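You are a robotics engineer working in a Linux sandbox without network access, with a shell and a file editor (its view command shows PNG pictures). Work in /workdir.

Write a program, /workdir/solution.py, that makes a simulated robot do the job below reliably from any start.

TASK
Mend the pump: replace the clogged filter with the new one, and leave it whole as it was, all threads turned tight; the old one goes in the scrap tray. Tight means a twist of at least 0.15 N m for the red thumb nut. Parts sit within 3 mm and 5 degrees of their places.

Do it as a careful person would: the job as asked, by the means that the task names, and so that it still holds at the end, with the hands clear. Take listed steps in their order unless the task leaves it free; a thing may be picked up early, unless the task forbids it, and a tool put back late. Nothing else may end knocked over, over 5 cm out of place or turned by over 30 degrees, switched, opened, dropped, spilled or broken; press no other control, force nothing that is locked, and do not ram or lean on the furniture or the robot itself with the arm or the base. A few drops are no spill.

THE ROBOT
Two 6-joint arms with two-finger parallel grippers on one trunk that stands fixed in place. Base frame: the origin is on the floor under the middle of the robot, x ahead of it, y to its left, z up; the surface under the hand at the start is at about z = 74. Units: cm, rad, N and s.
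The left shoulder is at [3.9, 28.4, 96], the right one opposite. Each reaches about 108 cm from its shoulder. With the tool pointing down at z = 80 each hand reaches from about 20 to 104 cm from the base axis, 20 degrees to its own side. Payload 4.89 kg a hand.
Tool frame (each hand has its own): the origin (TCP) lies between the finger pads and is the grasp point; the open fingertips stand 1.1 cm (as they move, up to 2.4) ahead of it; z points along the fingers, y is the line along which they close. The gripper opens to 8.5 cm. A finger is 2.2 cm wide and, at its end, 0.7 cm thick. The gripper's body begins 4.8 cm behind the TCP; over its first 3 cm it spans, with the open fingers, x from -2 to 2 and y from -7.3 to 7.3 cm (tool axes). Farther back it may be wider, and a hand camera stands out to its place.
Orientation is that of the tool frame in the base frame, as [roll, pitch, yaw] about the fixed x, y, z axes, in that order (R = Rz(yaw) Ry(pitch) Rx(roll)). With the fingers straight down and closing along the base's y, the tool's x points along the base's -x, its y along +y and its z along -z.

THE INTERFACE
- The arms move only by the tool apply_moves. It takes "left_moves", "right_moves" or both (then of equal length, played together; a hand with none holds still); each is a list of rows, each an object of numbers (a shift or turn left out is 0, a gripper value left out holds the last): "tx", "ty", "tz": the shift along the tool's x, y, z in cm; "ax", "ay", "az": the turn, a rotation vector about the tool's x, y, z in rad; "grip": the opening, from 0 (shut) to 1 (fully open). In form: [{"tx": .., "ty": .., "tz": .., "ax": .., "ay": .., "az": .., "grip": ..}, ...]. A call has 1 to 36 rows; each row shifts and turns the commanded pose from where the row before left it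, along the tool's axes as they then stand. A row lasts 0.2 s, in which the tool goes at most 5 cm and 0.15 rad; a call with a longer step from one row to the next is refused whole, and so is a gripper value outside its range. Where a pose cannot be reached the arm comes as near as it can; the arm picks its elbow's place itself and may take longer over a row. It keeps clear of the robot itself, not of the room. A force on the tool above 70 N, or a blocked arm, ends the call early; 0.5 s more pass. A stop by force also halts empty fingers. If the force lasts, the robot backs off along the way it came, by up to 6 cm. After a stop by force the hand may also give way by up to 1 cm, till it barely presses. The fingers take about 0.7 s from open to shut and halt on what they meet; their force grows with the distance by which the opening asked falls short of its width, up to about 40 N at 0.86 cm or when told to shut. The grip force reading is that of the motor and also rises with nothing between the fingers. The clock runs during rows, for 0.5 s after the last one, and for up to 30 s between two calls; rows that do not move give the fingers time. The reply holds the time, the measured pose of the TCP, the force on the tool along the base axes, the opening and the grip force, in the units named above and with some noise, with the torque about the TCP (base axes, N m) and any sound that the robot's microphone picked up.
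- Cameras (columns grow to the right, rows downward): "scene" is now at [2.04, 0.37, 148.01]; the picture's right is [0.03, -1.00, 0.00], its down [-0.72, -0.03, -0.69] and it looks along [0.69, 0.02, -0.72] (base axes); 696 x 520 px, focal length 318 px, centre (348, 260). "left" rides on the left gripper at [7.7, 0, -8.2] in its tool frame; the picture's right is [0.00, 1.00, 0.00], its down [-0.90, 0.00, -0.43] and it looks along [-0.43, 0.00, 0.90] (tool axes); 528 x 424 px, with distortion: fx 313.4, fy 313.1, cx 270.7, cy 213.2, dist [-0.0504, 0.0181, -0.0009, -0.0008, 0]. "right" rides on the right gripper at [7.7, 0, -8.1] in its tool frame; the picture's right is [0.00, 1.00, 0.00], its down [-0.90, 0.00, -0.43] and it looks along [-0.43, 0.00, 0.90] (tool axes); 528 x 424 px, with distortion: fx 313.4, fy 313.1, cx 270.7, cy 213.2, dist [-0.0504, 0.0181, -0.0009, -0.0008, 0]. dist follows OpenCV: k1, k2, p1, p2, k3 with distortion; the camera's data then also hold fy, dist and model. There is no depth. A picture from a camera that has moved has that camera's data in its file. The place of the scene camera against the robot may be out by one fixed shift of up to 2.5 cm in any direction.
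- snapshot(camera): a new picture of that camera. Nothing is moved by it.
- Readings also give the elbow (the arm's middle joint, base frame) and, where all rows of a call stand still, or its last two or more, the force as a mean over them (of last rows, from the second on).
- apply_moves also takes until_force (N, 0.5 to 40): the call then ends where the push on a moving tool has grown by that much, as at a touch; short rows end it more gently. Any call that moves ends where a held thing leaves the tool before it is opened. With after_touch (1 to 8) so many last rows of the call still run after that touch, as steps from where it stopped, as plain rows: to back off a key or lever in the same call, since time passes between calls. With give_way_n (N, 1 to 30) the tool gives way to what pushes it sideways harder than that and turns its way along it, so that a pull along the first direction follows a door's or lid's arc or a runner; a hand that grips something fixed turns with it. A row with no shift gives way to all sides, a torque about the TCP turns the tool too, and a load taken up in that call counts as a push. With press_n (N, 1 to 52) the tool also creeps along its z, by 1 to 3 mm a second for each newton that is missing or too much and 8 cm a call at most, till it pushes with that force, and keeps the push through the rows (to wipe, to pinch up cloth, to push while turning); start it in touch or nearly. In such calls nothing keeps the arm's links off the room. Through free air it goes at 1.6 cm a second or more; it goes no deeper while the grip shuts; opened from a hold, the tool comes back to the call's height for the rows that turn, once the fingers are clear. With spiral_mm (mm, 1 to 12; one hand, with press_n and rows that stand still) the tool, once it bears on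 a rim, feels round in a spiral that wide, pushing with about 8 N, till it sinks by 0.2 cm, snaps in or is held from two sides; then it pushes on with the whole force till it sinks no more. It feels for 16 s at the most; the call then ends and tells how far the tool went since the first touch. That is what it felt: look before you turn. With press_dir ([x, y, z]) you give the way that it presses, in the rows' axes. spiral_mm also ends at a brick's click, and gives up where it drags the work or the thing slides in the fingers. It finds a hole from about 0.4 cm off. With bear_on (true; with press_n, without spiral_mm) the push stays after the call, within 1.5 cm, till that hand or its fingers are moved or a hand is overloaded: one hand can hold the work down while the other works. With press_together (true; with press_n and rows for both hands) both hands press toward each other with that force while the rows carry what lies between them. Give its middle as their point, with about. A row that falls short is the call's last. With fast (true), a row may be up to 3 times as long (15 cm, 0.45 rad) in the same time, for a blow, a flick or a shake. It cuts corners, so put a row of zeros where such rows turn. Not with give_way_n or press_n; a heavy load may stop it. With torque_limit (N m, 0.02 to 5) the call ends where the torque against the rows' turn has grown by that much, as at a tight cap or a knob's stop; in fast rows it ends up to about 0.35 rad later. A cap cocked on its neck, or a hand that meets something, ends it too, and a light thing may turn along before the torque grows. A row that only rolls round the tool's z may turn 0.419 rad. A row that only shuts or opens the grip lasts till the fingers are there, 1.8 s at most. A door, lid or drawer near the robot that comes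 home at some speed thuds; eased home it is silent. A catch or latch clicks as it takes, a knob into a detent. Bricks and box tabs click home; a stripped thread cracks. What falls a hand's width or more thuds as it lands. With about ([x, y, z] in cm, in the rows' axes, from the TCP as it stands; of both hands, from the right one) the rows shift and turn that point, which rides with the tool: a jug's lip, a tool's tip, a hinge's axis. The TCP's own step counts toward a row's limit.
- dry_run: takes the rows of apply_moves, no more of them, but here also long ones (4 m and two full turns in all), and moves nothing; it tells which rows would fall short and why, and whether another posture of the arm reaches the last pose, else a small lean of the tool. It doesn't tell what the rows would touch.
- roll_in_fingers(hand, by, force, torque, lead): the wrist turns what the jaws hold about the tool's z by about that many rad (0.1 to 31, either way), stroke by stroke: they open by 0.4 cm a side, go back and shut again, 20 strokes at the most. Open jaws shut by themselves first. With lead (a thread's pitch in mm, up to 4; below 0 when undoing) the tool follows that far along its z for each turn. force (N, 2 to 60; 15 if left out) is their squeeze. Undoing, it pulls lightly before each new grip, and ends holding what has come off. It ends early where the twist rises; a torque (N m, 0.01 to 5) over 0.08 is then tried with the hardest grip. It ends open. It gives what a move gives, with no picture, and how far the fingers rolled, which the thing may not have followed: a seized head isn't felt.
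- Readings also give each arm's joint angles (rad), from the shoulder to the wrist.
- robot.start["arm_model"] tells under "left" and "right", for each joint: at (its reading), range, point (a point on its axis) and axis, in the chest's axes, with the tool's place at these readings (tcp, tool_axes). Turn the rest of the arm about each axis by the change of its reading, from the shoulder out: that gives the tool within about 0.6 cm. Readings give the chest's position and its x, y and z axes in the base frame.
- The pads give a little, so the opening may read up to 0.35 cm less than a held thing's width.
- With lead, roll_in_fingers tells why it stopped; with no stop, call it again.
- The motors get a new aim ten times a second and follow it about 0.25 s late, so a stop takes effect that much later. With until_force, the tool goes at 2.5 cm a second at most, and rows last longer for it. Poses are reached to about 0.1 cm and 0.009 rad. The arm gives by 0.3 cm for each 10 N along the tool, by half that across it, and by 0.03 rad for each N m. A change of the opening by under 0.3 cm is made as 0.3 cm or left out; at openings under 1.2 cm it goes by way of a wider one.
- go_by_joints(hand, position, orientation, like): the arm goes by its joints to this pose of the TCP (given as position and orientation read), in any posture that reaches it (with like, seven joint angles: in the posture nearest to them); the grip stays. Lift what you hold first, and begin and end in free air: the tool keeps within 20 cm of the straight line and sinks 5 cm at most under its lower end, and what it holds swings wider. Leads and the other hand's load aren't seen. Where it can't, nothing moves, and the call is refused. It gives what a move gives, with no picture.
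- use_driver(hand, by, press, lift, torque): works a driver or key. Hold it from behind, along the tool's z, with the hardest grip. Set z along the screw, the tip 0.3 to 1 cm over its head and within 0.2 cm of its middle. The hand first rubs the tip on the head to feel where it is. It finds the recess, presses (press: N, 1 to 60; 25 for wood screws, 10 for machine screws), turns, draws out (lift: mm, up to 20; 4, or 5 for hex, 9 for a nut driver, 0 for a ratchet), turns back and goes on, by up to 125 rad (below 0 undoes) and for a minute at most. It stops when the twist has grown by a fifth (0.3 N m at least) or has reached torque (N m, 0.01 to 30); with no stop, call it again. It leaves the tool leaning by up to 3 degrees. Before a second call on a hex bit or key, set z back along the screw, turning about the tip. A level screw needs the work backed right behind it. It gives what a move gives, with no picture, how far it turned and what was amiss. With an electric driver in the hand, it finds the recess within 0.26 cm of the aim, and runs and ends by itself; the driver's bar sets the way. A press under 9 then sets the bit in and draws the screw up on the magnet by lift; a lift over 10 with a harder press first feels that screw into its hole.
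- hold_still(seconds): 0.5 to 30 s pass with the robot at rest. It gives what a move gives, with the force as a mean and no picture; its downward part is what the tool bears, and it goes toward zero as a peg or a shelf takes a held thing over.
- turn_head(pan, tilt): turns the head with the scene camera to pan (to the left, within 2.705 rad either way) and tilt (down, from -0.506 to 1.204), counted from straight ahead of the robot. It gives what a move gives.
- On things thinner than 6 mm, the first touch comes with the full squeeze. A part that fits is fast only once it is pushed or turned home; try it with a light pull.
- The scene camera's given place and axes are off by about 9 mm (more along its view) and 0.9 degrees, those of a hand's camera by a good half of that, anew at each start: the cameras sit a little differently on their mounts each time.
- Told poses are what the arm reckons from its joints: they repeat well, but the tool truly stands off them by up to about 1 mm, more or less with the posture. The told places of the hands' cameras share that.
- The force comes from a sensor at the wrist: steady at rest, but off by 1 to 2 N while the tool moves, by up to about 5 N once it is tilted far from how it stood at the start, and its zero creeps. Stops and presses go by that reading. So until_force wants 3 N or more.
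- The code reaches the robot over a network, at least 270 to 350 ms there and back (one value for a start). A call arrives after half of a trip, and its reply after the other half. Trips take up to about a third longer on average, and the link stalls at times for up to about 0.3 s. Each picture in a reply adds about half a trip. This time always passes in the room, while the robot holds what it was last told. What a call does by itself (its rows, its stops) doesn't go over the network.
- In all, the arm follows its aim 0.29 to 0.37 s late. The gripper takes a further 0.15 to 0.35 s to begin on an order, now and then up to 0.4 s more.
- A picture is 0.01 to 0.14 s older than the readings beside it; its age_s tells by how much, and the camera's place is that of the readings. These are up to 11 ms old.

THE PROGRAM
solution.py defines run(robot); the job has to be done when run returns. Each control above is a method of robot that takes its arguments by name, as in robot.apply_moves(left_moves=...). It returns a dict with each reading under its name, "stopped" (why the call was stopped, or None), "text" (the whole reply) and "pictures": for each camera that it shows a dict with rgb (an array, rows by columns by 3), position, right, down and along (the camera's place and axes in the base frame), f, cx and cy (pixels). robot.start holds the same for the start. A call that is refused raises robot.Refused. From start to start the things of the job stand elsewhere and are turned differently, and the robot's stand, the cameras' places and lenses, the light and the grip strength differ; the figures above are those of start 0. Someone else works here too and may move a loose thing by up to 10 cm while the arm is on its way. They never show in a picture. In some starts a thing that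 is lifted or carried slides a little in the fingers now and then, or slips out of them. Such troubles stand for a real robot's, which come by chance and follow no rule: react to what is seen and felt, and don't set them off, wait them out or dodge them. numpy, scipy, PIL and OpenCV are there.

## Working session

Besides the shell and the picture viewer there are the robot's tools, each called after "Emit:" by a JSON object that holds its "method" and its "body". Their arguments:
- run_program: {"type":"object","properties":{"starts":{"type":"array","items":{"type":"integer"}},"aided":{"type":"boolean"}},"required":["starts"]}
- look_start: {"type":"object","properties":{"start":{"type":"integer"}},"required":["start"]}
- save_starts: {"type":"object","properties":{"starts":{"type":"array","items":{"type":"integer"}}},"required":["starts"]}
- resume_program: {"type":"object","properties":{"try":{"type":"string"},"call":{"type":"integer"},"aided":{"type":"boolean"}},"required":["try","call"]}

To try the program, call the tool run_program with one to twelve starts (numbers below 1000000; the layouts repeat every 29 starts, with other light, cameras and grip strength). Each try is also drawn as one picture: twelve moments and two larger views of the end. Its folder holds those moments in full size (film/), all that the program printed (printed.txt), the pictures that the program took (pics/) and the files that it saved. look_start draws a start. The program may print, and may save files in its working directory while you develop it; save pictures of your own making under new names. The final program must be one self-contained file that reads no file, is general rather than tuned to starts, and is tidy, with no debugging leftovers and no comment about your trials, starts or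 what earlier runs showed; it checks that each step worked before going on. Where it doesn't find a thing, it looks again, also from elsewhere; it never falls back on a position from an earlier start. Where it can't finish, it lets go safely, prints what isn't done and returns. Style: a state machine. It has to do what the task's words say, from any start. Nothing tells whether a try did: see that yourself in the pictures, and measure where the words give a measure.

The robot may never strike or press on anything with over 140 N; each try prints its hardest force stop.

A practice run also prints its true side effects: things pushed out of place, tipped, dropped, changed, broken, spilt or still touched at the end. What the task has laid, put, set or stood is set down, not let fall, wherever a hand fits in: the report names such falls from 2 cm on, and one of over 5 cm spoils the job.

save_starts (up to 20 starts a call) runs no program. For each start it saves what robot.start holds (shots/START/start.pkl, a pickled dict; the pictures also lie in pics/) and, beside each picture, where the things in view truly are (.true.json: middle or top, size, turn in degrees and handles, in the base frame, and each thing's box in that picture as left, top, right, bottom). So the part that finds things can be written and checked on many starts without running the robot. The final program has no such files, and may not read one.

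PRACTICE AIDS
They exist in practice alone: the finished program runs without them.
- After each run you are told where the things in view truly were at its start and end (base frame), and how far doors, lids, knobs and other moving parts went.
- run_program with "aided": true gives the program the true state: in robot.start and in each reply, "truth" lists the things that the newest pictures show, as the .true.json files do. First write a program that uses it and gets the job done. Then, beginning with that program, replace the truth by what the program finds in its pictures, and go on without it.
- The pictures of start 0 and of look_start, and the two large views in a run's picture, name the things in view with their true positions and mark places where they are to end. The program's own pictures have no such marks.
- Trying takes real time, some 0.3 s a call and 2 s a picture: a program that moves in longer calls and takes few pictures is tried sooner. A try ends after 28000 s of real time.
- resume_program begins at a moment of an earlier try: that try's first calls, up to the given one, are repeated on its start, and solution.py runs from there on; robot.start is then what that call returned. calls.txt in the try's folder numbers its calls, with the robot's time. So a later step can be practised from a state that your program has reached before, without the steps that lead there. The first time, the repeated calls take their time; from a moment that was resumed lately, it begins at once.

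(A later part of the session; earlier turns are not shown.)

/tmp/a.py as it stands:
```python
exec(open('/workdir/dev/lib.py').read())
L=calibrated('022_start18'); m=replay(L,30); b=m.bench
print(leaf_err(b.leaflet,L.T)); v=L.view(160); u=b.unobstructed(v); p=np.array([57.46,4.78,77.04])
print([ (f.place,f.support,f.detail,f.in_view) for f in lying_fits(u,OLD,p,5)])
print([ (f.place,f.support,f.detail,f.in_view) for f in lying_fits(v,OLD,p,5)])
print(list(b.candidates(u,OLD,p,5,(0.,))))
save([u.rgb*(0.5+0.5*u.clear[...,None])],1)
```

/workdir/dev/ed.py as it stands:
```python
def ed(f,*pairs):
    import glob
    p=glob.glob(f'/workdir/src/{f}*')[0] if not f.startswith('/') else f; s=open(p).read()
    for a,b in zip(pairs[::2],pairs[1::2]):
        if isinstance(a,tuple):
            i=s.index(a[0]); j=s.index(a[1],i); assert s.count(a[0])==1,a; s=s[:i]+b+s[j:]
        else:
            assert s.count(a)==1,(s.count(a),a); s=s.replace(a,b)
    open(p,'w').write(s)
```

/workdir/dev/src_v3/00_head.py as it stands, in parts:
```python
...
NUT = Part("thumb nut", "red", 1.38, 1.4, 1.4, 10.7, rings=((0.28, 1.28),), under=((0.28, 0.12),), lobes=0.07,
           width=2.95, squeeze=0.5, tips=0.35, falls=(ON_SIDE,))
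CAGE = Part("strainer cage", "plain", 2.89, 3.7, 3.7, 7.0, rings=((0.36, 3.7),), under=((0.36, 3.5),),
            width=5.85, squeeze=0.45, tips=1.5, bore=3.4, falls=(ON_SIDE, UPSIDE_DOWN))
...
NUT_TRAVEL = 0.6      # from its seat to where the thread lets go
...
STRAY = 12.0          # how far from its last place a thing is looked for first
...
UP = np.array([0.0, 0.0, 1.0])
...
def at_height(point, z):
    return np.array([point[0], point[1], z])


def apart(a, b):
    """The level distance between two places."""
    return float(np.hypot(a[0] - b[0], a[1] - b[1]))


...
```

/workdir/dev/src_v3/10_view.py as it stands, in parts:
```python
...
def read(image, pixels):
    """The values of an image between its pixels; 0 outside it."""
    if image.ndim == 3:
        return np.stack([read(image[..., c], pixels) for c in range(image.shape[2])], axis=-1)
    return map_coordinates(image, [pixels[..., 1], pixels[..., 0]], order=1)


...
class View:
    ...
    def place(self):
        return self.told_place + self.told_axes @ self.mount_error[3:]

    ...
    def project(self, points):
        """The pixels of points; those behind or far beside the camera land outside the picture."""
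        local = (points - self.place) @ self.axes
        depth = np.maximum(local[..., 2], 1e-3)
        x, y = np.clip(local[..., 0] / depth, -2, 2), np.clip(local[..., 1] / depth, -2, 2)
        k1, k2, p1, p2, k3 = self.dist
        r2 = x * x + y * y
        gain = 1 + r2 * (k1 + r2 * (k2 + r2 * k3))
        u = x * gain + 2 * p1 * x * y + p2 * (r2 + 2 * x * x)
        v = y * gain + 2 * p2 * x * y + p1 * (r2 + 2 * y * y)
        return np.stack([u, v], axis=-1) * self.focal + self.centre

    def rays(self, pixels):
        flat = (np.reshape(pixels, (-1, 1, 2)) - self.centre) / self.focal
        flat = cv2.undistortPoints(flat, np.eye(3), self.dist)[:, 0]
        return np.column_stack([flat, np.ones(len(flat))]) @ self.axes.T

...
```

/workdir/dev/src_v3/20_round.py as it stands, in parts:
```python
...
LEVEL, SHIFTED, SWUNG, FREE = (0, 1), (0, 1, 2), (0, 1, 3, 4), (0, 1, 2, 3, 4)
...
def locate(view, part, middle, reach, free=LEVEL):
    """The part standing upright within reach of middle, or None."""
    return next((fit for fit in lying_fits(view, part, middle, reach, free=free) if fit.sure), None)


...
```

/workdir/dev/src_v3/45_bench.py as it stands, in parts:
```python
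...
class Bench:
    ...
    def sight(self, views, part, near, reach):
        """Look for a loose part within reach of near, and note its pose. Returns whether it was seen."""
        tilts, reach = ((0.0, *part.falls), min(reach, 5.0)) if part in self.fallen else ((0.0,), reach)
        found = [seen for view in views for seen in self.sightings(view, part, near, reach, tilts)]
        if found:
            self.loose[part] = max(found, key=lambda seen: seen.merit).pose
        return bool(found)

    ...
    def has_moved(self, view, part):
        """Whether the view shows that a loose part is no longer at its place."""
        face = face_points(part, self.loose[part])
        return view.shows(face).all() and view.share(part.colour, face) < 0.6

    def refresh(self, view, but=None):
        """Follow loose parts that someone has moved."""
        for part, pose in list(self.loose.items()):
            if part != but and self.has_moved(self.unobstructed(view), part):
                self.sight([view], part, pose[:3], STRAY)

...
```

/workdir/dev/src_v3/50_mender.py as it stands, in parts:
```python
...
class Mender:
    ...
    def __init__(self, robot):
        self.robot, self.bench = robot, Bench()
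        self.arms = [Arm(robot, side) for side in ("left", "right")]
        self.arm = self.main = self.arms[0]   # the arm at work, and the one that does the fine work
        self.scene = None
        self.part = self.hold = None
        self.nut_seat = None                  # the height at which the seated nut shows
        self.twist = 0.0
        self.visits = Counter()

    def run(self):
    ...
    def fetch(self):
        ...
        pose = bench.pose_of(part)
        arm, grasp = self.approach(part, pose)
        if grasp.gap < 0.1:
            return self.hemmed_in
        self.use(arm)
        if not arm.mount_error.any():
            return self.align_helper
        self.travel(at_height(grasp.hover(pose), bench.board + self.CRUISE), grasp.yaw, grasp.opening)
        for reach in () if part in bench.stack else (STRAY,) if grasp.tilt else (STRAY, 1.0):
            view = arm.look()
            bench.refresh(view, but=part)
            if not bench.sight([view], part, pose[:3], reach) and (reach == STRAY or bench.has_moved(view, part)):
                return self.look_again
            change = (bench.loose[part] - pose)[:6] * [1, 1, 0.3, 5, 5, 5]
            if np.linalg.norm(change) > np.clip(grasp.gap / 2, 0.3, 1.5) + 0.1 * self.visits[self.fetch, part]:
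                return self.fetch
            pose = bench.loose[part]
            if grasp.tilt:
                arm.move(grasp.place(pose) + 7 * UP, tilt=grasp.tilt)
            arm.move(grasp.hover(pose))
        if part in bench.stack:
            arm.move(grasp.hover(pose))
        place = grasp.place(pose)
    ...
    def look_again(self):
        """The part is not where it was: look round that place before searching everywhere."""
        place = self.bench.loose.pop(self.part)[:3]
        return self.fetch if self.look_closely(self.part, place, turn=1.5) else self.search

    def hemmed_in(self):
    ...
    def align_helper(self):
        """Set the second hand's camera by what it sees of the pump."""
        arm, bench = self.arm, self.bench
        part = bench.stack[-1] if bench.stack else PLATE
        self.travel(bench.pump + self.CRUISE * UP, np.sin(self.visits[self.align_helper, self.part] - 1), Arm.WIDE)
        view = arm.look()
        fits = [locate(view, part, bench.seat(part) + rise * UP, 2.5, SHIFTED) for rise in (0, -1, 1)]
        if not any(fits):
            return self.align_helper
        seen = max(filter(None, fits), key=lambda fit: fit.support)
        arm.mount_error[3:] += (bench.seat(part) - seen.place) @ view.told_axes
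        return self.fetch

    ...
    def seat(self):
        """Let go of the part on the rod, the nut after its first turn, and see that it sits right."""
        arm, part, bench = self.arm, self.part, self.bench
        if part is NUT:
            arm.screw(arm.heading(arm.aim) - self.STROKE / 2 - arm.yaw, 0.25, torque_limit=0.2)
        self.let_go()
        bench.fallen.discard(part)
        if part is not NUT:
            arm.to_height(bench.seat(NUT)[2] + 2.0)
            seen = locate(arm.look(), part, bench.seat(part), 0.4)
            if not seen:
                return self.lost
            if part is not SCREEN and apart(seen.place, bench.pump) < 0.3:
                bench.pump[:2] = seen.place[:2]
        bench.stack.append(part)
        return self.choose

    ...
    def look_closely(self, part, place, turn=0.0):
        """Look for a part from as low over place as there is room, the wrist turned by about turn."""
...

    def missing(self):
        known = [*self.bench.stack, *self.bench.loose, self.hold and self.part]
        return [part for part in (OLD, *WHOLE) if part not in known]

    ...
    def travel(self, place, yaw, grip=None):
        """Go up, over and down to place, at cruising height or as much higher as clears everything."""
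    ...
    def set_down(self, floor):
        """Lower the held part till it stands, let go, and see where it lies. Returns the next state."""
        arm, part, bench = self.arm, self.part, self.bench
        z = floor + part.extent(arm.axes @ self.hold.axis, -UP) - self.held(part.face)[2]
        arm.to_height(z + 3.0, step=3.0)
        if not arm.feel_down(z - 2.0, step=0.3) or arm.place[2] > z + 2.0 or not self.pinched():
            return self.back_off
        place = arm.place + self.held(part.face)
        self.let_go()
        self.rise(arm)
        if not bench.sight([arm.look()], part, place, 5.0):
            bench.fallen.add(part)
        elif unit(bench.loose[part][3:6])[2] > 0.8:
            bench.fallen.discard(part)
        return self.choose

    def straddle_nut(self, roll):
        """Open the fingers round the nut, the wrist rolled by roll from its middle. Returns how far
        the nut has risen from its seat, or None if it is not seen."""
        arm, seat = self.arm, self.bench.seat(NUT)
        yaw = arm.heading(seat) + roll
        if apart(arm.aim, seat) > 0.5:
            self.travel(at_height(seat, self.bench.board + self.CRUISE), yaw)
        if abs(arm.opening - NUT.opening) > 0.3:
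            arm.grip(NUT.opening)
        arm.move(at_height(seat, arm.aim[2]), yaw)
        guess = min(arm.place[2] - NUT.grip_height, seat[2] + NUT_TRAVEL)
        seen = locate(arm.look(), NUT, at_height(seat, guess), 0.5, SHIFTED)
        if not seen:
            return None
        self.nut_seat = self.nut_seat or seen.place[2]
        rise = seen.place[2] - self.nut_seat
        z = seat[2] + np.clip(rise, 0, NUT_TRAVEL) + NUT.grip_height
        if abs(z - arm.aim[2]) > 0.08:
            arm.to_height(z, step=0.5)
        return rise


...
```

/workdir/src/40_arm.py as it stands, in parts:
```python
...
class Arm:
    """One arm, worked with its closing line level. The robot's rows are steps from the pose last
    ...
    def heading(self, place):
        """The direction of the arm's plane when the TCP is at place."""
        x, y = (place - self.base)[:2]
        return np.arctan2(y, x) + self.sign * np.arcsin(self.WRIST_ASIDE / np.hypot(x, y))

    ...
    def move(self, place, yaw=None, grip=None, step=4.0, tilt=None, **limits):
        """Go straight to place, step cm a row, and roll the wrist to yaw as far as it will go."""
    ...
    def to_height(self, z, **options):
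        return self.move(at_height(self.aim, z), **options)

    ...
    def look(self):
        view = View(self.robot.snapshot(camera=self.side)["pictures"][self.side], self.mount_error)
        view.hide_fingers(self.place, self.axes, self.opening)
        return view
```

View /workdir/v/a.png

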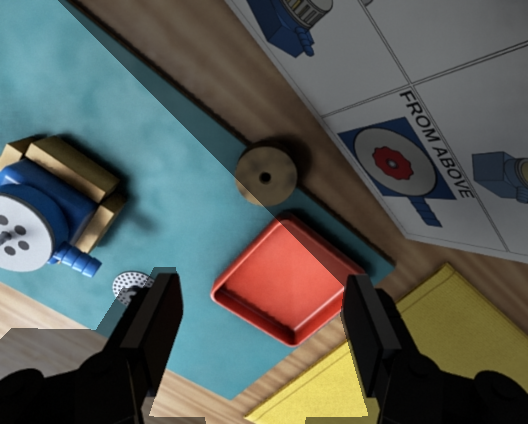

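```bash
cd /workdir && python3 - <<'E'
exec(open('dev/ed.py').read())
ed('10',("        depth = np.maximum(local[..., 2], 1e-3)","    def rays("),'''        flat = local[..., :2] / np.maximum(local[..., 2:], 1e-3)
        x, y = np.moveaxis(np.clip(flat, -1.1, 1.1), -1, 0)
        k1, k2, p1, p2, k3 = self.dist
        r2 = x * x + y * y
        bulge = r2 * (k1 + r2 * (k2 + r2 * k3))
        u = x * bulge + 2 * p1 * x * y + p2 * (r2 + 2 * x * x)
        v = y * bulge + 2 * p2 * x * y + p1 * (r2 + 2 * y * y)
        return (flat + np.stack([u, v], axis=-1)) * self.focal + self.centre

''')
E
OMP_NUM_THREADS=1 python3 /tmp/a.py
```

```text
(array([0.7, 0.1, 0.6]), np.float64(0.7), np.float64(2.5))
[(array([57.439,  4.777, 77.04 ]), np.float64(0.9125), np.float64(0.7666666666666667), np.float64(1.0))]
[(array([57.439,  4.777, 77.04 ]), np.float64(0.9125), np.float64(0.7666666666666667), np.float64(1.0))]
[Sighting(pose=array([57.441,  4.778, 77.035,  0.   ,  0.   ,  1.   ,  0.   ]), support=np.float64(0.9125), detail=np.float64(0.7666666666666667), in_view=np.float64(1.0), colour=np.float32(1.0), edge=array([[246.145, 199.202],
       [247.141, 199.95 ],
       [248.152, 200.682],
       [249.177, 201.405],
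       [250.268, 202.023],
       [251.365, 202.636],
       [252.512, 203.152],
       [253.699, 203.568],
       [254.903, 203.927],
       [256.082, 204.358],
       [257.323, 204.573],
       [258.553, 204.805],
       [259.759, 205.153],
       [260.987, 205.418],
       [262.23 , 205.605],
       [263.477, 205.811],
       [264.737, 205.825],
       [265.994, 205.74 ],
       [267.253, 205.784],
       [268.498, 205.595],
       [269.742, 205.445],
       [271.002, 205.39 ],
       [272.24 , 205.176],
       [273.469, 204.917],
       [274.675, 204.568],
       [275.913, 204.319],
       [277.077, 203.843],
       [278.25 , 203.399],
       [279.391, 202.881],
       [280.517, 202.334],
       [281.563, 201.644],
       [282.672, 201.071],
       [283.701, 200.367],
       [284.664, 199.578],
       [285.603, 198.769],
       [286.583, 198.013],
       [287.49 , 197.174],
       [288.357, 196.297],
       [289.187, 195.386],
       [289.948, 194.418],
       [290.744, 193.482],
       [291.537, 192.537],
       [292.257, 191.535],
       [292.716, 190.378],
       [293.455, 189.383],
       [293.994, 188.276],
       [294.522, 187.163],
       [294.979, 186.019],
       [295.338, 184.839],
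       [295.672, 183.654],
       [295.916, 182.447],
       [296.041, 181.219],
       [296.183, 180.001],
       [296.514, 178.799],
       [296.684, 177.569],
       [296.702, 176.327],
       [296.671, 175.084],
       [296.641, 173.835],
       [296.492, 172.593],
       [296.242, 171.365],
       [296.028, 170.128],
       [295.779, 168.891],
       [295.408, 167.682],
       [294.944, 166.502],
       [294.51 , 165.307],
       [294.035, 164.122],
       [293.385, 163.017],
       [292.584, 162.001],
       [292.074, 160.811],
       [291.387, 159.718],
       [290.575, 158.709],
       [289.774, 157.687],
       [288.999, 156.628],
       [288.121, 155.65 ],
       [287.135, 154.775],
       [286.213, 153.817],
       [285.195, 152.958],
       [284.039, 152.282],
       [282.866, 151.641],
       [281.755, 150.901],
       [280.604, 150.215],
       [279.437, 149.542],
       [278.177, 149.059],
       [276.936, 148.527],
       [275.641, 148.136],
       [274.378, 147.631],
       [273.057, 147.313],
       [271.732, 147.007],
       [270.409, 146.654],
       [269.049, 146.516],
       [267.689, 146.394],
       [266.324, 146.346],
       [264.958, 146.321],
       [263.591, 146.327],
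       [262.23 , 146.441],
       [260.879, 146.632],
       [259.531, 146.828],
       [258.199, 147.106],
       [256.872, 147.401],
       [255.534, 147.669],
       [254.193, 147.956],
       [252.915, 148.432],
       [251.684, 149.008],
       [250.469, 149.608],
       [249.31 , 150.302],
       [248.201, 151.063],
       [247.089, 151.805],
       [245.97 , 152.532],
       [244.964, 153.403],
       [244.001, 154.309],
       [243.04 , 155.207],
       [242.084, 156.108],
       [241.225, 157.096],
       [240.303, 158.029],
       [239.504, 159.059],
       [237.968, 159.612],
       [237.631, 160.965],
       [237.326, 162.291],
       [236.795, 163.47 ],
       [236.4  , 164.7  ],
       [235.979, 165.905],
       [235.609, 167.119],
       [235.333, 168.354],
       [235.005, 169.568],
       [234.656, 170.78 ],
       [234.503, 172.026],
       [234.407, 173.273],
       [234.359, 174.519],
       [234.294, 175.761],
       [234.414, 176.999],
       [234.46 , 178.235],
       [234.542, 179.471],
       [234.687, 180.701],
       [234.894, 181.922],
       [235.173, 183.129],
       [235.567, 184.302],
       [236.064, 185.436],
       [236.412, 186.623],
       [236.802, 187.802],
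       [237.438, 188.869],
       [238.18 , 189.866],
       [238.702, 190.988],
       [239.458, 191.965],
       [240.206, 192.941],
       [240.85 , 194.002],
       [241.648, 194.947],
       [242.507, 195.836],
       [243.349, 196.744],
       [244.254, 197.591],
       [245.205, 198.388],
       [249.362, 186.954],
       [249.85 , 188.096],
       [250.441, 189.177],
       [251.013, 190.384],
       [252.116, 190.724],
       [252.572, 192.359],
       [253.766, 192.555],
       [254.665, 193.443],
       [255.837, 193.665],
       [256.914, 194.15 ],
       [258.021, 194.569],
       [259.292, 194.286],
       [260.468, 194.295],
       [261.456, 195.524],
       [262.772, 194.341],
       [263.824, 195.775],
       [265.02 , 195.544],
       [266.195, 195.322],
       [267.432, 196.537],
       [268.62 , 196.156],
       [269.638, 194.659],
       [270.936, 195.408],
       [271.905, 194.253],
       [273.594, 196.235],
       [274.077, 193.501],
       [275.328, 193.637],
       [276.119, 192.462],
       [276.987, 191.632],
       [278.218, 191.641],
       [279.279, 191.238],
       [280.484, 191.064],
       [280.814, 189.443],
       [281.938, 189.142],
       [284.284, 190.412],
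       [285.211, 189.64 ],
       [285.875, 188.575],
       [286.808, 187.83 ],
       [289.101, 188.374],
       [290.128, 187.581],
       [290.917, 186.57 ],
       [286.469, 181.676],
       [292.356, 184.454],
       [292.728, 183.183],
       [288.976, 179.626],
       [293.227, 180.61 ],
       [293.37 , 179.327],
       [293.623, 178.125],
       [293.685, 176.875],
       [293.769, 175.662],
       [293.605, 174.409],
       [293.622, 173.236],
       [296.471, 172.568],
       [296.194, 171.266],
       [295.992, 170.007],
       [295.749, 168.771],
       [295.396, 167.559],
       [294.89 , 166.383],
       [294.526, 165.231],
       [294.047, 164.116],
       [293.461, 163.046],
       [292.659, 162.057],
       [292.17 , 161.031],
       [291.582, 160.053],
       [290.867, 159.142],
       [290.176, 158.252],
       [289.525, 157.368],
       [288.851, 156.512],
       [291.587, 153.688],
       [291.014, 152.593],
       [289.78 , 151.948],
       [289.432, 150.686],
       [288.514, 149.844],
       [287.603, 149.009],
       [286.655, 148.22 ],
       [285.829, 147.307],
       [284.823, 146.588],
       [283.964, 145.687],
       [283.23 , 144.576],
       [281.811, 144.448],
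       [280.864, 143.619],
       [279.72 , 143.115],
       [278.633, 142.502],
       [277.481, 142.019],
       [276.343, 141.494],
       [275.042, 141.434],
       [273.84 , 141.129],
       [271.959, 143.662],
       [270.911, 143.2  ],
       [270.843, 136.186],
       [269.052, 139.503],
       [267.808, 139.085],
       [266.591, 136.591],
       [265.223, 137.599],
       [263.939, 138.622],
       [262.639, 138.675],
       [261.326, 138.674],
       [260.1  , 139.219],
       [259.044, 140.386],
       [257.842, 140.723],
       [256.682, 141.184],
       [255.505, 141.571],
       [254.346, 142.004],
       [253.125, 142.306],
       [252.024, 142.878],
       [251.371, 144.224],
       [249.948, 144.212],
       [248.812, 144.724],
       [247.803, 145.429],
       [247.269, 146.708],
       [246.267, 147.382],
       [245.306, 148.115],
       [244.438, 148.946],
       [243.678, 149.872],
       [242.964, 150.827],
       [242.189, 151.732],
       [241.5  , 152.7  ],
       [240.892, 153.716],
       [240.32 , 154.748],
       [239.692, 155.752],
       [239.092, 156.778],
       [238.44 , 157.795],
       [238.08 , 158.926],
       [237.691, 160.047],
       [237.583, 161.235],
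       [237.261, 162.367],
       [236.735, 163.48 ],
       [236.392, 164.64 ],
       [235.989, 165.815],
       [235.662, 167.019],
       [235.346, 168.248],
       [235.028, 169.508],
       [234.586, 170.819],
       [234.488, 172.121],
       [239.389, 172.366],
       [239.388, 173.474],
       [239.1  , 174.696],
       [239.344, 175.785],
       [239.482, 176.929],
       [239.268, 178.261],
       [240.323, 179.019],
       [241.093, 179.879],
       [240.416, 181.609],
       [242.362, 181.713],
       [241.313, 183.869],
       [243.155, 183.924],
       [242.692, 185.842],
       [246.352, 184.03 ],
       [243.254, 188.718],
       [248.274, 185.013],
       [248.638, 186.175],
       [260.821, 182.077],
       [262.127, 182.852],
       [264.088, 181.345],
       [265.174, 181.405],
       [266.242, 181.366],
       [267.294, 181.164],
       [268.244, 180.683],
       [269.007, 179.968],
       [269.649, 179.184],
       [270.072, 178.283],
       [270.259, 177.329],
       [270.276, 176.378],
       [270.147, 175.441],
       [269.774, 174.566],
       [269.258, 173.759],
       [268.476, 173.193],
       [267.663, 172.704],
       [266.789, 172.299],
       [265.838, 172.023],
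       [264.834, 171.986],
       [263.831, 172.147],
       [262.793, 172.373],
       [261.679, 172.709],
       [260.903, 173.531],
       [260.111, 174.416],
       [259.257, 175.459],
       [258.763, 176.771],
       [258.774, 178.194],
       [259.258, 179.544],
       [259.893, 180.875],
       [263.499, 171.526],
       [264.169, 171.775],
       [264.849, 171.895],
       [265.509, 171.996],
       [266.19 , 172.085],
       [266.973, 172.263],
       [268.034, 172.588],
       [268.933, 172.255],
       [269.306, 171.375],
       [269.76 , 170.629],
       [270.431, 169.871],
       [270.296, 168.918],
       [269.836, 168.093],
       [269.587, 167.269],
       [269.398, 166.303],
       [268.95 , 165.339],
       [267.729, 165.45 ],
       [266.538, 166.434],
       [266.007, 165.083],
       [265.413, 167.15 ],
       [263.466, 162.999],
       [263.486, 165.649],
       [262.499, 165.85 ],
       [263.679, 167.798],
       [260.845, 167.146],
       [260.766, 168.209],
       [260.434, 169.238],
       [260.675, 170.28 ],
       [263.227, 170.133],
       [263.267, 170.808]]), across=array([[-0.599,  0.801],
       [-0.566,  0.824],
       [-0.533,  0.846],
       [-0.5  ,  0.866],
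       [-0.465,  0.885],
       [-0.43 ,  0.903],
       [-0.395,  0.919],
       [-0.359,  0.933],
       [-0.323,  0.946],
       [-0.286,  0.958],
       [-0.249,  0.968],
       [-0.212,  0.977],
       [-0.174,  0.985],
       [-0.137,  0.991],
       [-0.099,  0.995],
       [-0.061,  0.998],
       [-0.023,  1.   ],
       [ 0.015,  1.   ],
       [ 0.054,  0.999],
       [ 0.092,  0.996],
       [ 0.13 ,  0.992],
       [ 0.167,  0.986],
       [ 0.205,  0.979],
       [ 0.243,  0.97 ],
       [ 0.28 ,  0.96 ],
       [ 0.317,  0.948],
       [ 0.353,  0.935],
       [ 0.39 ,  0.921],
       [ 0.425,  0.905],
       [ 0.461,  0.888],
       [ 0.495,  0.869],
       [ 0.529,  0.848],
       [ 0.563,  0.827],
       [ 0.595,  0.803],
       [ 0.627,  0.779],
       [ 0.658,  0.753],
       [ 0.688,  0.725],
       [ 0.717,  0.697],
       [ 0.746,  0.667],
       [ 0.772,  0.635],
       [ 0.798,  0.602],
       [ 0.823,  0.568],
       [ 0.846,  0.533],
       [ 0.868,  0.497],
       [ 0.888,  0.46 ],
       [ 0.907,  0.422],
       [ 0.924,  0.382],
       [ 0.94 ,  0.342],
       [ 0.954,  0.301],
       [ 0.966,  0.26 ],
       [ 0.976,  0.217],
       [ 0.985,  0.174],
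       [ 0.991,  0.131],
       [ 0.996,  0.087],
       [ 0.999,  0.044],
       [ 1.   , -0.001],
       [ 0.999, -0.045],
       [ 0.996, -0.089],
       [ 0.991, -0.133],
       [ 0.984, -0.176],
       [ 0.976, -0.22 ],
       [ 0.965, -0.263],
       [ 0.952, -0.305],
       [ 0.938, -0.347],
       [ 0.922, -0.388],
       [ 0.904, -0.428],
       [ 0.884, -0.467],
       [ 0.863, -0.505],
       [ 0.84 , -0.542],
       [ 0.816, -0.578],
       [ 0.79 , -0.613],
       [ 0.763, -0.647],
       [ 0.734, -0.679],
       [ 0.704, -0.71 ],
       [ 0.673, -0.74 ],
       [ 0.641, -0.768],
       [ 0.608, -0.794],
       [ 0.573, -0.819],
       [ 0.538, -0.843],
       [ 0.502, -0.865],
       [ 0.465, -0.885],
       [ 0.428, -0.904],
       [ 0.39 , -0.921],
       [ 0.351, -0.936],
       [ 0.311, -0.95 ],
       [ 0.271, -0.962],
       [ 0.231, -0.973],
       [ 0.191, -0.982],
       [ 0.15 , -0.989],
       [ 0.109, -0.994],
       [ 0.067, -0.998],
       [ 0.026, -1.   ],
       [-0.016, -1.   ],
       [-0.057, -0.998],
       [-0.098, -0.995],
       [-0.14 , -0.99 ],
       [-0.181, -0.984],
       [-0.222, -0.975],
       [-0.262, -0.965],
       [-0.302, -0.953],
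       [-0.342, -0.94 ],
       [-0.381, -0.924],
       [-0.42 , -0.907],
       [-0.458, -0.889],
       [-0.496, -0.869],
       [-0.532, -0.847],
       [-0.568, -0.823],
       [-0.603, -0.798],
       [-0.636, -0.771],
       [-0.669, -0.743],
       [-0.701, -0.713],
       [-0.731, -0.682],
       [-0.76 , -0.65 ],
       [-0.788, -0.616],
       [-0.814, -0.581],
       [-0.839, -0.544],
       [-0.862, -0.507],
       [-0.884, -0.468],
       [-0.903, -0.429],
       [-0.922, -0.388],
       [-0.938, -0.347],
       [-0.952, -0.305],
       [-0.965, -0.262],
       [-0.976, -0.219],
       [-0.984, -0.176],
       [-0.991, -0.132],
       [-0.996, -0.088],
       [-0.999, -0.043],
       [-1.   ,  0.001],
       [-0.999,  0.045],
       [-0.996,  0.089],
       [-0.991,  0.132],
       [-0.984,  0.176],
       [-0.976,  0.218],
       [-0.965,  0.261],
       [-0.953,  0.302],
       [-0.939,  0.343],
       [-0.924,  0.383],
       [-0.907,  0.422],
       [-0.888,  0.46 ],
       [-0.868,  0.497],
       [-0.846,  0.533],
       [-0.823,  0.568],
       [-0.799,  0.601],
       [-0.774,  0.634],
       [-0.747,  0.665],
       [-0.719,  0.695],
       [-0.69 ,  0.723],
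       [-0.661,  0.751],
       [-0.63 ,  0.777],
       [-0.605,  0.796],
       [-0.573,  0.82 ],
       [-0.54 ,  0.842],
       [-0.506,  0.863],
       [-0.471,  0.882],
       [-0.436,  0.9  ],
       [-0.401,  0.916],
       [-0.364,  0.931],
       [-0.328,  0.945],
       [-0.291,  0.957],
       [-0.253,  0.967],
       [-0.215,  0.977],
       [-0.177,  0.984],
       [-0.139,  0.99 ],
       [-0.101,  0.995],
       [-0.062,  0.998],
       [-0.023,  1.   ],
       [ 0.015,  1.   ],
       [ 0.054,  0.999],
       [ 0.093,  0.996],
       [ 0.131,  0.991],
       [ 0.17 ,  0.985],
       [ 0.208,  0.978],
       [ 0.246,  0.969],
       [ 0.284,  0.959],
       [ 0.321,  0.947],
       [ 0.358,  0.934],
       [ 0.395,  0.919],
       [ 0.431,  0.902],
       [ 0.466,  0.885],
       [ 0.501,  0.865],
       [ 0.535,  0.845],
       [ 0.569,  0.822],
       [ 0.601,  0.799],
       [ 0.633,  0.774],
       [ 0.664,  0.747],
       [ 0.694,  0.72 ],
       [ 0.723,  0.691],
       [ 0.751,  0.66 ],
       [ 0.778,  0.629],
       [ 0.803,  0.596],
       [ 0.827,  0.562],
       [ 0.85 ,  0.526],
       [ 0.872,  0.49 ],
       [ 0.892,  0.453],
       [ 0.91 ,  0.415],
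       [ 0.927,  0.376],
       [ 0.942,  0.336],
       [ 0.956,  0.295],
       [ 0.967,  0.254],
       [ 0.977,  0.212],
       [ 0.986,  0.169],
       [ 0.992,  0.126],
       [ 0.997,  0.083],
       [ 0.999,  0.04 ],
       [ 1.   , -0.004],
       [ 0.999, -0.047],
       [ 0.996, -0.091],
       [ 0.991, -0.134],
       [ 0.984, -0.178],
       [ 0.975, -0.22 ],
       [ 0.965, -0.263],
       [ 0.952, -0.305],
       [ 0.938, -0.346],
       [ 0.922, -0.386],
       [ 0.905, -0.426],
       [ 0.885, -0.465],
       [ 0.864, -0.503],
       [ 0.842, -0.54 ],
       [ 0.818, -0.576],
       [ 0.792, -0.611],
       [ 0.765, -0.644],
       [ 0.737, -0.676],
       [ 0.707, -0.707],
       [ 0.676, -0.737],
       [ 0.644, -0.765],
       [ 0.611, -0.792],
       [ 0.577, -0.817],
       [ 0.541, -0.841],
       [ 0.505, -0.863],
       [ 0.468, -0.884],
       [ 0.431, -0.902],
       [ 0.392, -0.92 ],
       [ 0.353, -0.935],
       [ 0.314, -0.949],
       [ 0.274, -0.962],
       [ 0.233, -0.972],
       [ 0.192, -0.981],
       [ 0.151, -0.989],
       [ 0.11 , -0.994],
       [ 0.068, -0.998],
       [ 0.026, -1.   ],
       [-0.016, -1.   ],
       [-0.057, -0.998],
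       [-0.099, -0.995],
       [-0.141, -0.99 ],
       [-0.182, -0.983],
       [-0.223, -0.975],
       [-0.264, -0.964],
       [-0.305, -0.952],
       [-0.345, -0.939],
       [-0.384, -0.923],
       [-0.423, -0.906],
       [-0.461, -0.887],
       [-0.498, -0.867],
       [-0.535, -0.845],
       [-0.571, -0.821],
       [-0.605, -0.796],
       [-0.639, -0.769],
       [-0.672, -0.741],
       [-0.703, -0.711],
       [-0.733, -0.68 ],
       [-0.762, -0.648],
       [-0.789, -0.614],
       [-0.815, -0.579],
       [-0.84 , -0.543],
       [-0.863, -0.505],
       [-0.884, -0.467],
       [-0.904, -0.428],
       [-0.922, -0.388],
       [-0.938, -0.347],
       [-0.952, -0.305],
       [-0.965, -0.263],
       [-0.975, -0.221],
       [-0.984, -0.178],
       [-0.991, -0.134],
       [-0.996, -0.091],
       [-0.999, -0.047],
       [-1.   , -0.003],
       [-0.999,  0.04 ],
       [-0.996,  0.084],
       [-0.992,  0.127],
       [-0.985,  0.17 ],
       [-0.977,  0.212],
       [-0.967,  0.254],
       [-0.955,  0.295],
       [-0.942,  0.336],
       [-0.927,  0.375],
       [-0.91 ,  0.414],
       [-0.892,  0.452],
       [-0.872,  0.489],
       [-0.851,  0.525],
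       [-0.828,  0.56 ],
       [-0.804,  0.594],
       [-0.779,  0.627],
       [-0.753,  0.658],
       [-0.725,  0.688],
       [-0.697,  0.717],
       [-0.667,  0.745],
       [-0.637,  0.771],
       [-0.616,  0.787],
       [-0.445,  0.896],
       [-0.258,  0.966],
       [-0.064,  0.998],
       [ 0.134,  0.991],
       [ 0.327,  0.945],
       [ 0.511,  0.86 ],
       [ 0.676,  0.737],
       [ 0.816,  0.579],
       [ 0.92 ,  0.391],
       [ 0.983,  0.182],
       [ 0.999, -0.038],
       [ 0.967, -0.255],
       [ 0.889, -0.457],
       [ 0.772, -0.636],
       [ 0.623, -0.782],
       [ 0.45 , -0.893],
       [ 0.262, -0.965],
       [ 0.065, -0.998],
       [-0.135, -0.991],
       [-0.331, -0.944],
       [-0.516, -0.856],
       [-0.683, -0.731],
       [-0.822, -0.57 ],
       [-0.925, -0.379],
       [-0.986, -0.168],
       [-0.999,  0.052],
       [-0.963,  0.268],
       [-0.884,  0.468],
       [-0.765,  0.644],
       [-0.621,  0.784],
       [-0.449,  0.894],
       [-0.261,  0.965],
       [-0.064,  0.998],
       [ 0.135,  0.991],
       [ 0.33 ,  0.944],
       [ 0.515,  0.857],
       [ 0.68 ,  0.733],
       [ 0.818,  0.575],
       [ 0.922,  0.387],
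       [ 0.984,  0.18 ],
       [ 0.999, -0.038],
       [ 0.968, -0.253],
       [ 0.891, -0.454],
       [ 0.775, -0.632],
       [ 0.627, -0.779],
       [ 0.454, -0.891],
       [ 0.264, -0.964],
       [ 0.065, -0.998],
       [-0.137, -0.991],
       [-0.334, -0.943],
       [-0.52 , -0.854],
       [-0.686, -0.728],
       [-0.824, -0.566],
       [-0.926, -0.376],
       [-0.986, -0.167],
       [-0.999,  0.05 ],
       [-0.964,  0.264],
       [-0.886,  0.464],
       [-0.769,  0.639]]), good=array([ True,  True,  True,  True,  True,  True,  True,  True,  True,  True,  True,  True,  True,  True,  True,  True,  True,  True,  True,  True,  True,  True,  True,  True,  True,  True,  True,
        True,  True,  True,  True,  True,  True,  True,  True,  True,  True,  True,  True,  True,  True,  True,  True,  True,  True,  True,  True,  True,  True,  True,  True,  True,  True,  True,
        True,  True,  True,  True,  True,  True,  True,  True,  True,  True,  True,  True,  True,  True,  True,  True,  True,  True,  True,  True,  True,  True,  True,  True,  True,  True,  True,
        True,  True,  True,  True,  True,  True,  True,  True,  True,  True,  True,  True,  True,  True,  True,  True,  True,  True,  True,  True,  True,  True,  True,  True,  True,  True,  True,
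        True,  True,  True,  True,  True,  True,  True, False,  True,  True,  True,  True,  True,  True,  True,  True,  True,  True,  True,  True,  True,  True,  True,  True,  True,  True,  True,
        True,  True,  True,  True,  True,  True,  True,  True,  True,  True,  True,  True,  True,  True,  True, False, False, False, False, False, False, False, False, False, False, False, False,
       False, False, False, False, False, False, False, False, False, False, False, False, False, False, False, False, False, False, False, False, False, False, False, False, False, False, False,
       False, False, False, False, False, False, False, False, False, False, False, False, False, False, False, False, False, False, False, False, False, False, False, False, False, False, False,
       False,  True,  True,  True,  True,  True,  True,  True,  True,  True,  True,  True,  True,  True,  True,  True,  True,  True,  True,  True, False, False, False,  True,  True, False, False,
       False, False, False,  True,  True,  True,  True,  True,  True,  True,  True,  True,  True,  True,  True,  True,  True,  True,  True,  True,  True,  True,  True,  True,  True,  True,  True,
        True,  True, False, False, False, False, False, False, False, False, False, False, False, False, False, False, False, False, False, False, False, False, False, False, False, False, False,
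       False, False, False, False, False,  True,  True,  True,  True,  True,  True,  True,  True,  True,  True,  True,  True,  True,  True,  True,  True,  True,  True,  True,  True,  True,  True,
        True, False, False, False, False, False, False, False, False, False, False, False, False, False, False, False, False, False, False, False, False, False, False, False, False, False, False,
       False, False, False, False, False, False, False, False, False]))]
```

View /workdir/v/a.png

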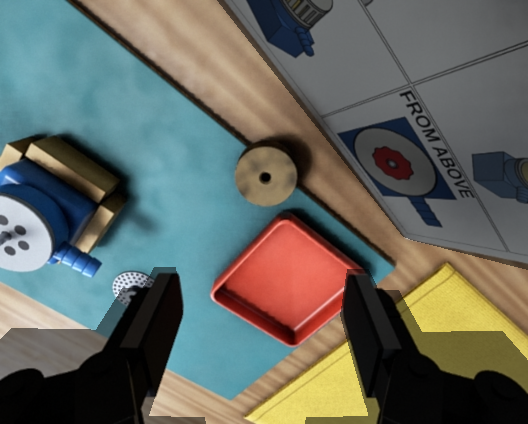

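```bash
cd /workdir && python3 - <<'E'
exec(open('dev/ed.py').read())
ed('50',
"""        self.twist = 0.0
        self.visits = Counter()
""","""        self.dazzled = False                  # the part lies where it was, but does not show from over it
        self.twist = 0.0
        self.visits = Counter()
""",
"""        for reach in () if part in bench.stack else (STRAY,) if grasp.tilt else (STRAY, 1.0):
            view = arm.look()
            bench.refresh(view, but=part)
            if not bench.sight([view], part, pose[:3], reach) and (reach == STRAY or bench.has_moved(view, part)):
                return self.look_again
""","""        dazzled, self.dazzled = self.dazzled, False
        for reach in () if part in bench.stack else (STRAY,) if grasp.tilt else (STRAY, 1.0):
            view = arm.look()
            bench.refresh(view, but=part)
            there = bench.sight([view], part, pose[:3], reach) or dazzled
            if not there and (reach == STRAY or bench.has_moved(view, part)):
                return self.look_again
""",
"""        return self.fetch if self.look_closely(self.part, place, turn=1.5) else self.search
""","""        if not self.look_closely(self.part, place, turn=1.5):
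            return self.search
        self.dazzled = apart(self.bench.loose[self.part], place) < 0.5
        return self.fetch
""",
"            seen = locate(arm.look(), part, bench.seat(part), 0.4)\n","            seen = self.see_on_rod(part, [0.0], 0.4, LEVEL)\n",
"""        view = arm.look()
        if any(locate(view, part, bench.seat(part) + rise * UP, 0.6, FREE) for rise in (0, 0.6, 1.3)):
            bench.stack.append(part)
        else:
            bench.sight([view], part, bench.pump, CAGE.radius)
""","""        if self.see_on_rod(part, [0.0, 0.6, 1.3], 0.6, FREE):
            bench.stack.append(part)
        else:
            bench.sight([arm.look()], part, bench.pump, CAGE.radius)
""",
"""    def missing(self):
""",'''    def see_on_rod(self, part, rises, reach, free):
        """The part about one of those rises over its seat, or None. If need be, the wrist rolls out of the glare."""
        arm, seat = self.arm, self.bench.seat(part)
        for yaw in arm.yaw - np.copysign([0.0, 1.3, 2.6], arm.yaw - arm.heading(seat)):
            if yaw != arm.yaw:
                arm.move(arm.aim, yaw)
            view = arm.look()
            fits = [locate(view, part, seat + rise * UP, reach, free) for rise in rises]
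            if any(fits):
                return max(filter(None, fits), key=lambda fit: fit.support)
        return None

    def missing(self):
''',
("        self.travel(bench.pump + self.CRUISE * UP, np.sin(self.visits[self.align_helper","        arm.mount_error[3:] += (bench.seat(part) - seen.place)"),
"""        self.travel(bench.pump + self.CRUISE * UP, 0.0, Arm.WIDE)
        seen = self.see_on_rod(part, [0.0, -1.0, 1.0], 2.5, SHIFTED)
        if not seen:
            return self.give_up
""",
"        arm.mount_error[3:] += (bench.seat(part) - seen.place) @ view.told_axes\n        return self.fetch","        arm.mount_error[3:] += (bench.seat(part) - seen.place) @ arm.look().told_axes\n        return self.fetch",
"        if not bench.sight([arm.look()], part, place, 5.0):\n","        if not bench.sight([arm.look()], part, place, 5.0) and not self.look_closely(part, place, turn=1.5):\n",
("        guess = min(arm.place[2] - NUT.grip_height, seat[2] + NUT_TRAVEL)","        self.nut_seat = self.nut_seat or"),
"""        seen = self.see_on_rod(NUT, [min(arm.place[2] - NUT.grip_height - seat[2], NUT_TRAVEL)], 0.5, SHIFTED)
        if not seen:
            return None
""",
"""        if abs(z - arm.aim[2]) > 0.08:
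            arm.to_height(z, step=0.5)
""","""        if abs(z - arm.aim[2]) > 0.08 or abs(yaw - arm.yaw) > 0.5:
            arm.move(at_height(seat, z), yaw, step=0.5)
""")
E
awk '/DROP strainer/{f=1} f' runs/022_start19/trace.txt | cut -c1-230 | grep -v "leads" | head -30; cat /tmp/q.py /tmp/q2.py
```

```text
#87 172s == DROP strainer cage [ -0.09 -11.11  16.95]
#88 174s    park raised Slipped()
#88 174s == carry:strainer cage
#88 174s == lost:strainer cage
#90 176s    locate -> None
#90 176s    locate -> None
#90 176s    locate -> None
#90 176s    sightings (view,strainer cage,[70.55 -1.94 74.83],2.89,(0.00,1.57,3.14)) -> ()
#90 176s == choose:strainer cage
#90 176s == search:strainer cage
#96 185s    sightings (view,strainer cage,[70.55 -1.94 74.83],50,(0.00,3.14)) -> ()
#96 185s    sightings (view,strainer cage,[70.55 -1.94 74.83],50,(0.00,3.14)) -> ()
#96 185s    sightings (view,strainer cage,[70.55 -1.94 74.83],50,(0.00,3.14)) -> ()
#98 196s    sightings (view,strainer cage,[70.3  -8.69 76.68],5.00,(0.00,1.57,3.14)) -> ()
#98 196s    look_closely (strainer cage,[70.3  -8.69 76.68]) -> False
#100 201s    sightings (view,strainer cage,[75.3  -5.69 76.68],5.00,(0.00,1.57,3.14)) -> ()
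#100 201s    look_closely (strainer cage,[75.3  -5.69 76.68]) -> False
#102 205s    sightings (view,strainer cage,[ 55.8  -23.44  76.68],5.00,(0.00,1.57,3.14)) -> ()
#102 205s    look_closely (strainer cage,[ 55.8  -23.44  76.68]) -> False
#104 212s    sightings (view,strainer cage,[56.3  -3.19 76.68],5.00,(0.00,1.57,3.14)) -> ()
#104 212s    look_closely (strainer cage,[56.3  -3.19 76.68]) -> False
#110 224s    sightings (view,strainer cage,[70.55 -1.94 74.83],50,(0.00,3.14)) -> ()
#110 224s    sightings (view,strainer cage,[70.55 -1.94 74.83],50,(0.00,3.14)) -> ()
#110 224s    sightings (view,strainer cage,[70.55 -1.94 74.83],50,(0.00,3.14)) -> ()
#112 238s    sightings (view,strainer cage,[76.8   3.31 76.68],5.00,(0.00,1.57,3.14)) -> ()
#112 238s    look_closely (strainer cage,[76.8   3.31 76.68]) -> False
#118 246s    sightings (view,strainer cage,[70.55 -1.94 74.83],50,(0.00,3.14)) -> ()
#118 246s    sightings (view,strainer cage,[70.55 -1.94 74.83],50,(0.00,3.14)) -> ()
#118 246s    sightings (view,strainer cage,[70.55 -1.94 74.83],50,(0.00,3.14)) -> ()
#120 258s    sightings (view,strainer cage,[ 76.05 -11.19  76.68],5.00,(0.00,1.57,3.14)) -> ()
exec(open('/workdir/dev/lib.py').read())
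L=calibrated(sys.argv[1]); name=sys.argv[2]; a,b=int(sys.argv[3]),int(sys.argv[4])
for n,c,st,_ in L.snaps:
    if a<=n<=b:
        t=L.truth(n).get(name)
        if t: print(n,st,{k:v for k,v in t.items() if k not in('name','box','size','handles')})
exec(open('/workdir/dev/lib.py').read())
ims=[]
for a in sys.argv[2:]:
    run,n=a.split(':'); L=calibrated(run); n=int(n); v=L.view(n); t=L.truth(n)[sys.argv[1]]
    c=v.project(np.array(t['centre'])); r=5/v.pixel_size(np.array(t['centre'])); size=300; k=size/2/r
    ims.append(cv2.warpAffine(v.rgb,np.array([[k,0,size/2-k*c[0]],[0,k,size/2-k*c[1]]]),(size,size),flags=cv2.INTER_CUBIC))
save(ims,3)
```

```bash
cd /workdir && OMP_NUM_THREADS=1 python3 /tmp/q.py 022_start19 'strainer cage' 84 200 | cut -c1-170 | awk 'NR<5 || NR%6==0'; OMP_NUM_THREADS=1 python3 /tmp/q2.py 'strainer cage' 022_start19:90 022_start19:92 022_start19:94 022_start19:96 022_start19:98 022_start19:100
```

```text
86 carry:strainer cage {'centre': [70.5, -2.0, 90.3], 'yaw': 91.0, 'tilt': 0, 'foot_top_z': [88.5, 92.2]}
90 lost:strainer cage {'centre': [71.2, -3.7, 85.1], 'yaw': 79.0, 'tilt': 37, 'foot_top_z': [81.2, 88.9]}
92 search:strainer cage {'centre': [71.2, -3.7, 85.1], 'yaw': 79.0, 'tilt': 37, 'foot_top_z': [81.2, 88.9]}
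94 search:strainer cage {'centre': [71.2, -3.7, 85.1], 'yaw': 79.0, 'tilt': 37, 'foot_top_z': [81.2, 88.9]}
98 search:strainer cage {'centre': [71.2, -3.7, 85.1], 'yaw': 79.0, 'tilt': 37, 'foot_top_z': [81.2, 88.9]}
110 search:strainer cage {'centre': [71.2, -3.7, 85.1], 'yaw': 79.0, 'tilt': 37, 'foot_top_z': [81.2, 88.9]}
122 search:strainer cage {'centre': [71.2, -3.7, 85.1], 'yaw': 79.0, 'tilt': 37, 'foot_top_z': [81.2, 88.9]}
135 search:strainer cage {'centre': [71.2, -3.7, 85.1], 'yaw': 79.0, 'tilt': 37, 'foot_top_z': [81.2, 88.9]}
151 search:strainer cage {'centre': [71.2, -3.7, 85.1], 'yaw': 79.0, 'tilt': 37, 'foot_top_z': [81.2, 88.9]}
163 search:strainer cage {'centre': [71.2, -3.7, 85.1], 'yaw': 79.0, 'tilt': 37, 'foot_top_z': [81.2, 88.9]}
175 search:strainer cage {'centre': [71.2, -3.7, 85.1], 'yaw': 79.0, 'tilt': 37, 'foot_top_z': [81.2, 88.9]}
190 search:strainer cage {'centre': [71.2, -3.7, 85.1], 'yaw': 79.0, 'tilt': 37, 'foot_top_z': [81.2, 88.9]}
```

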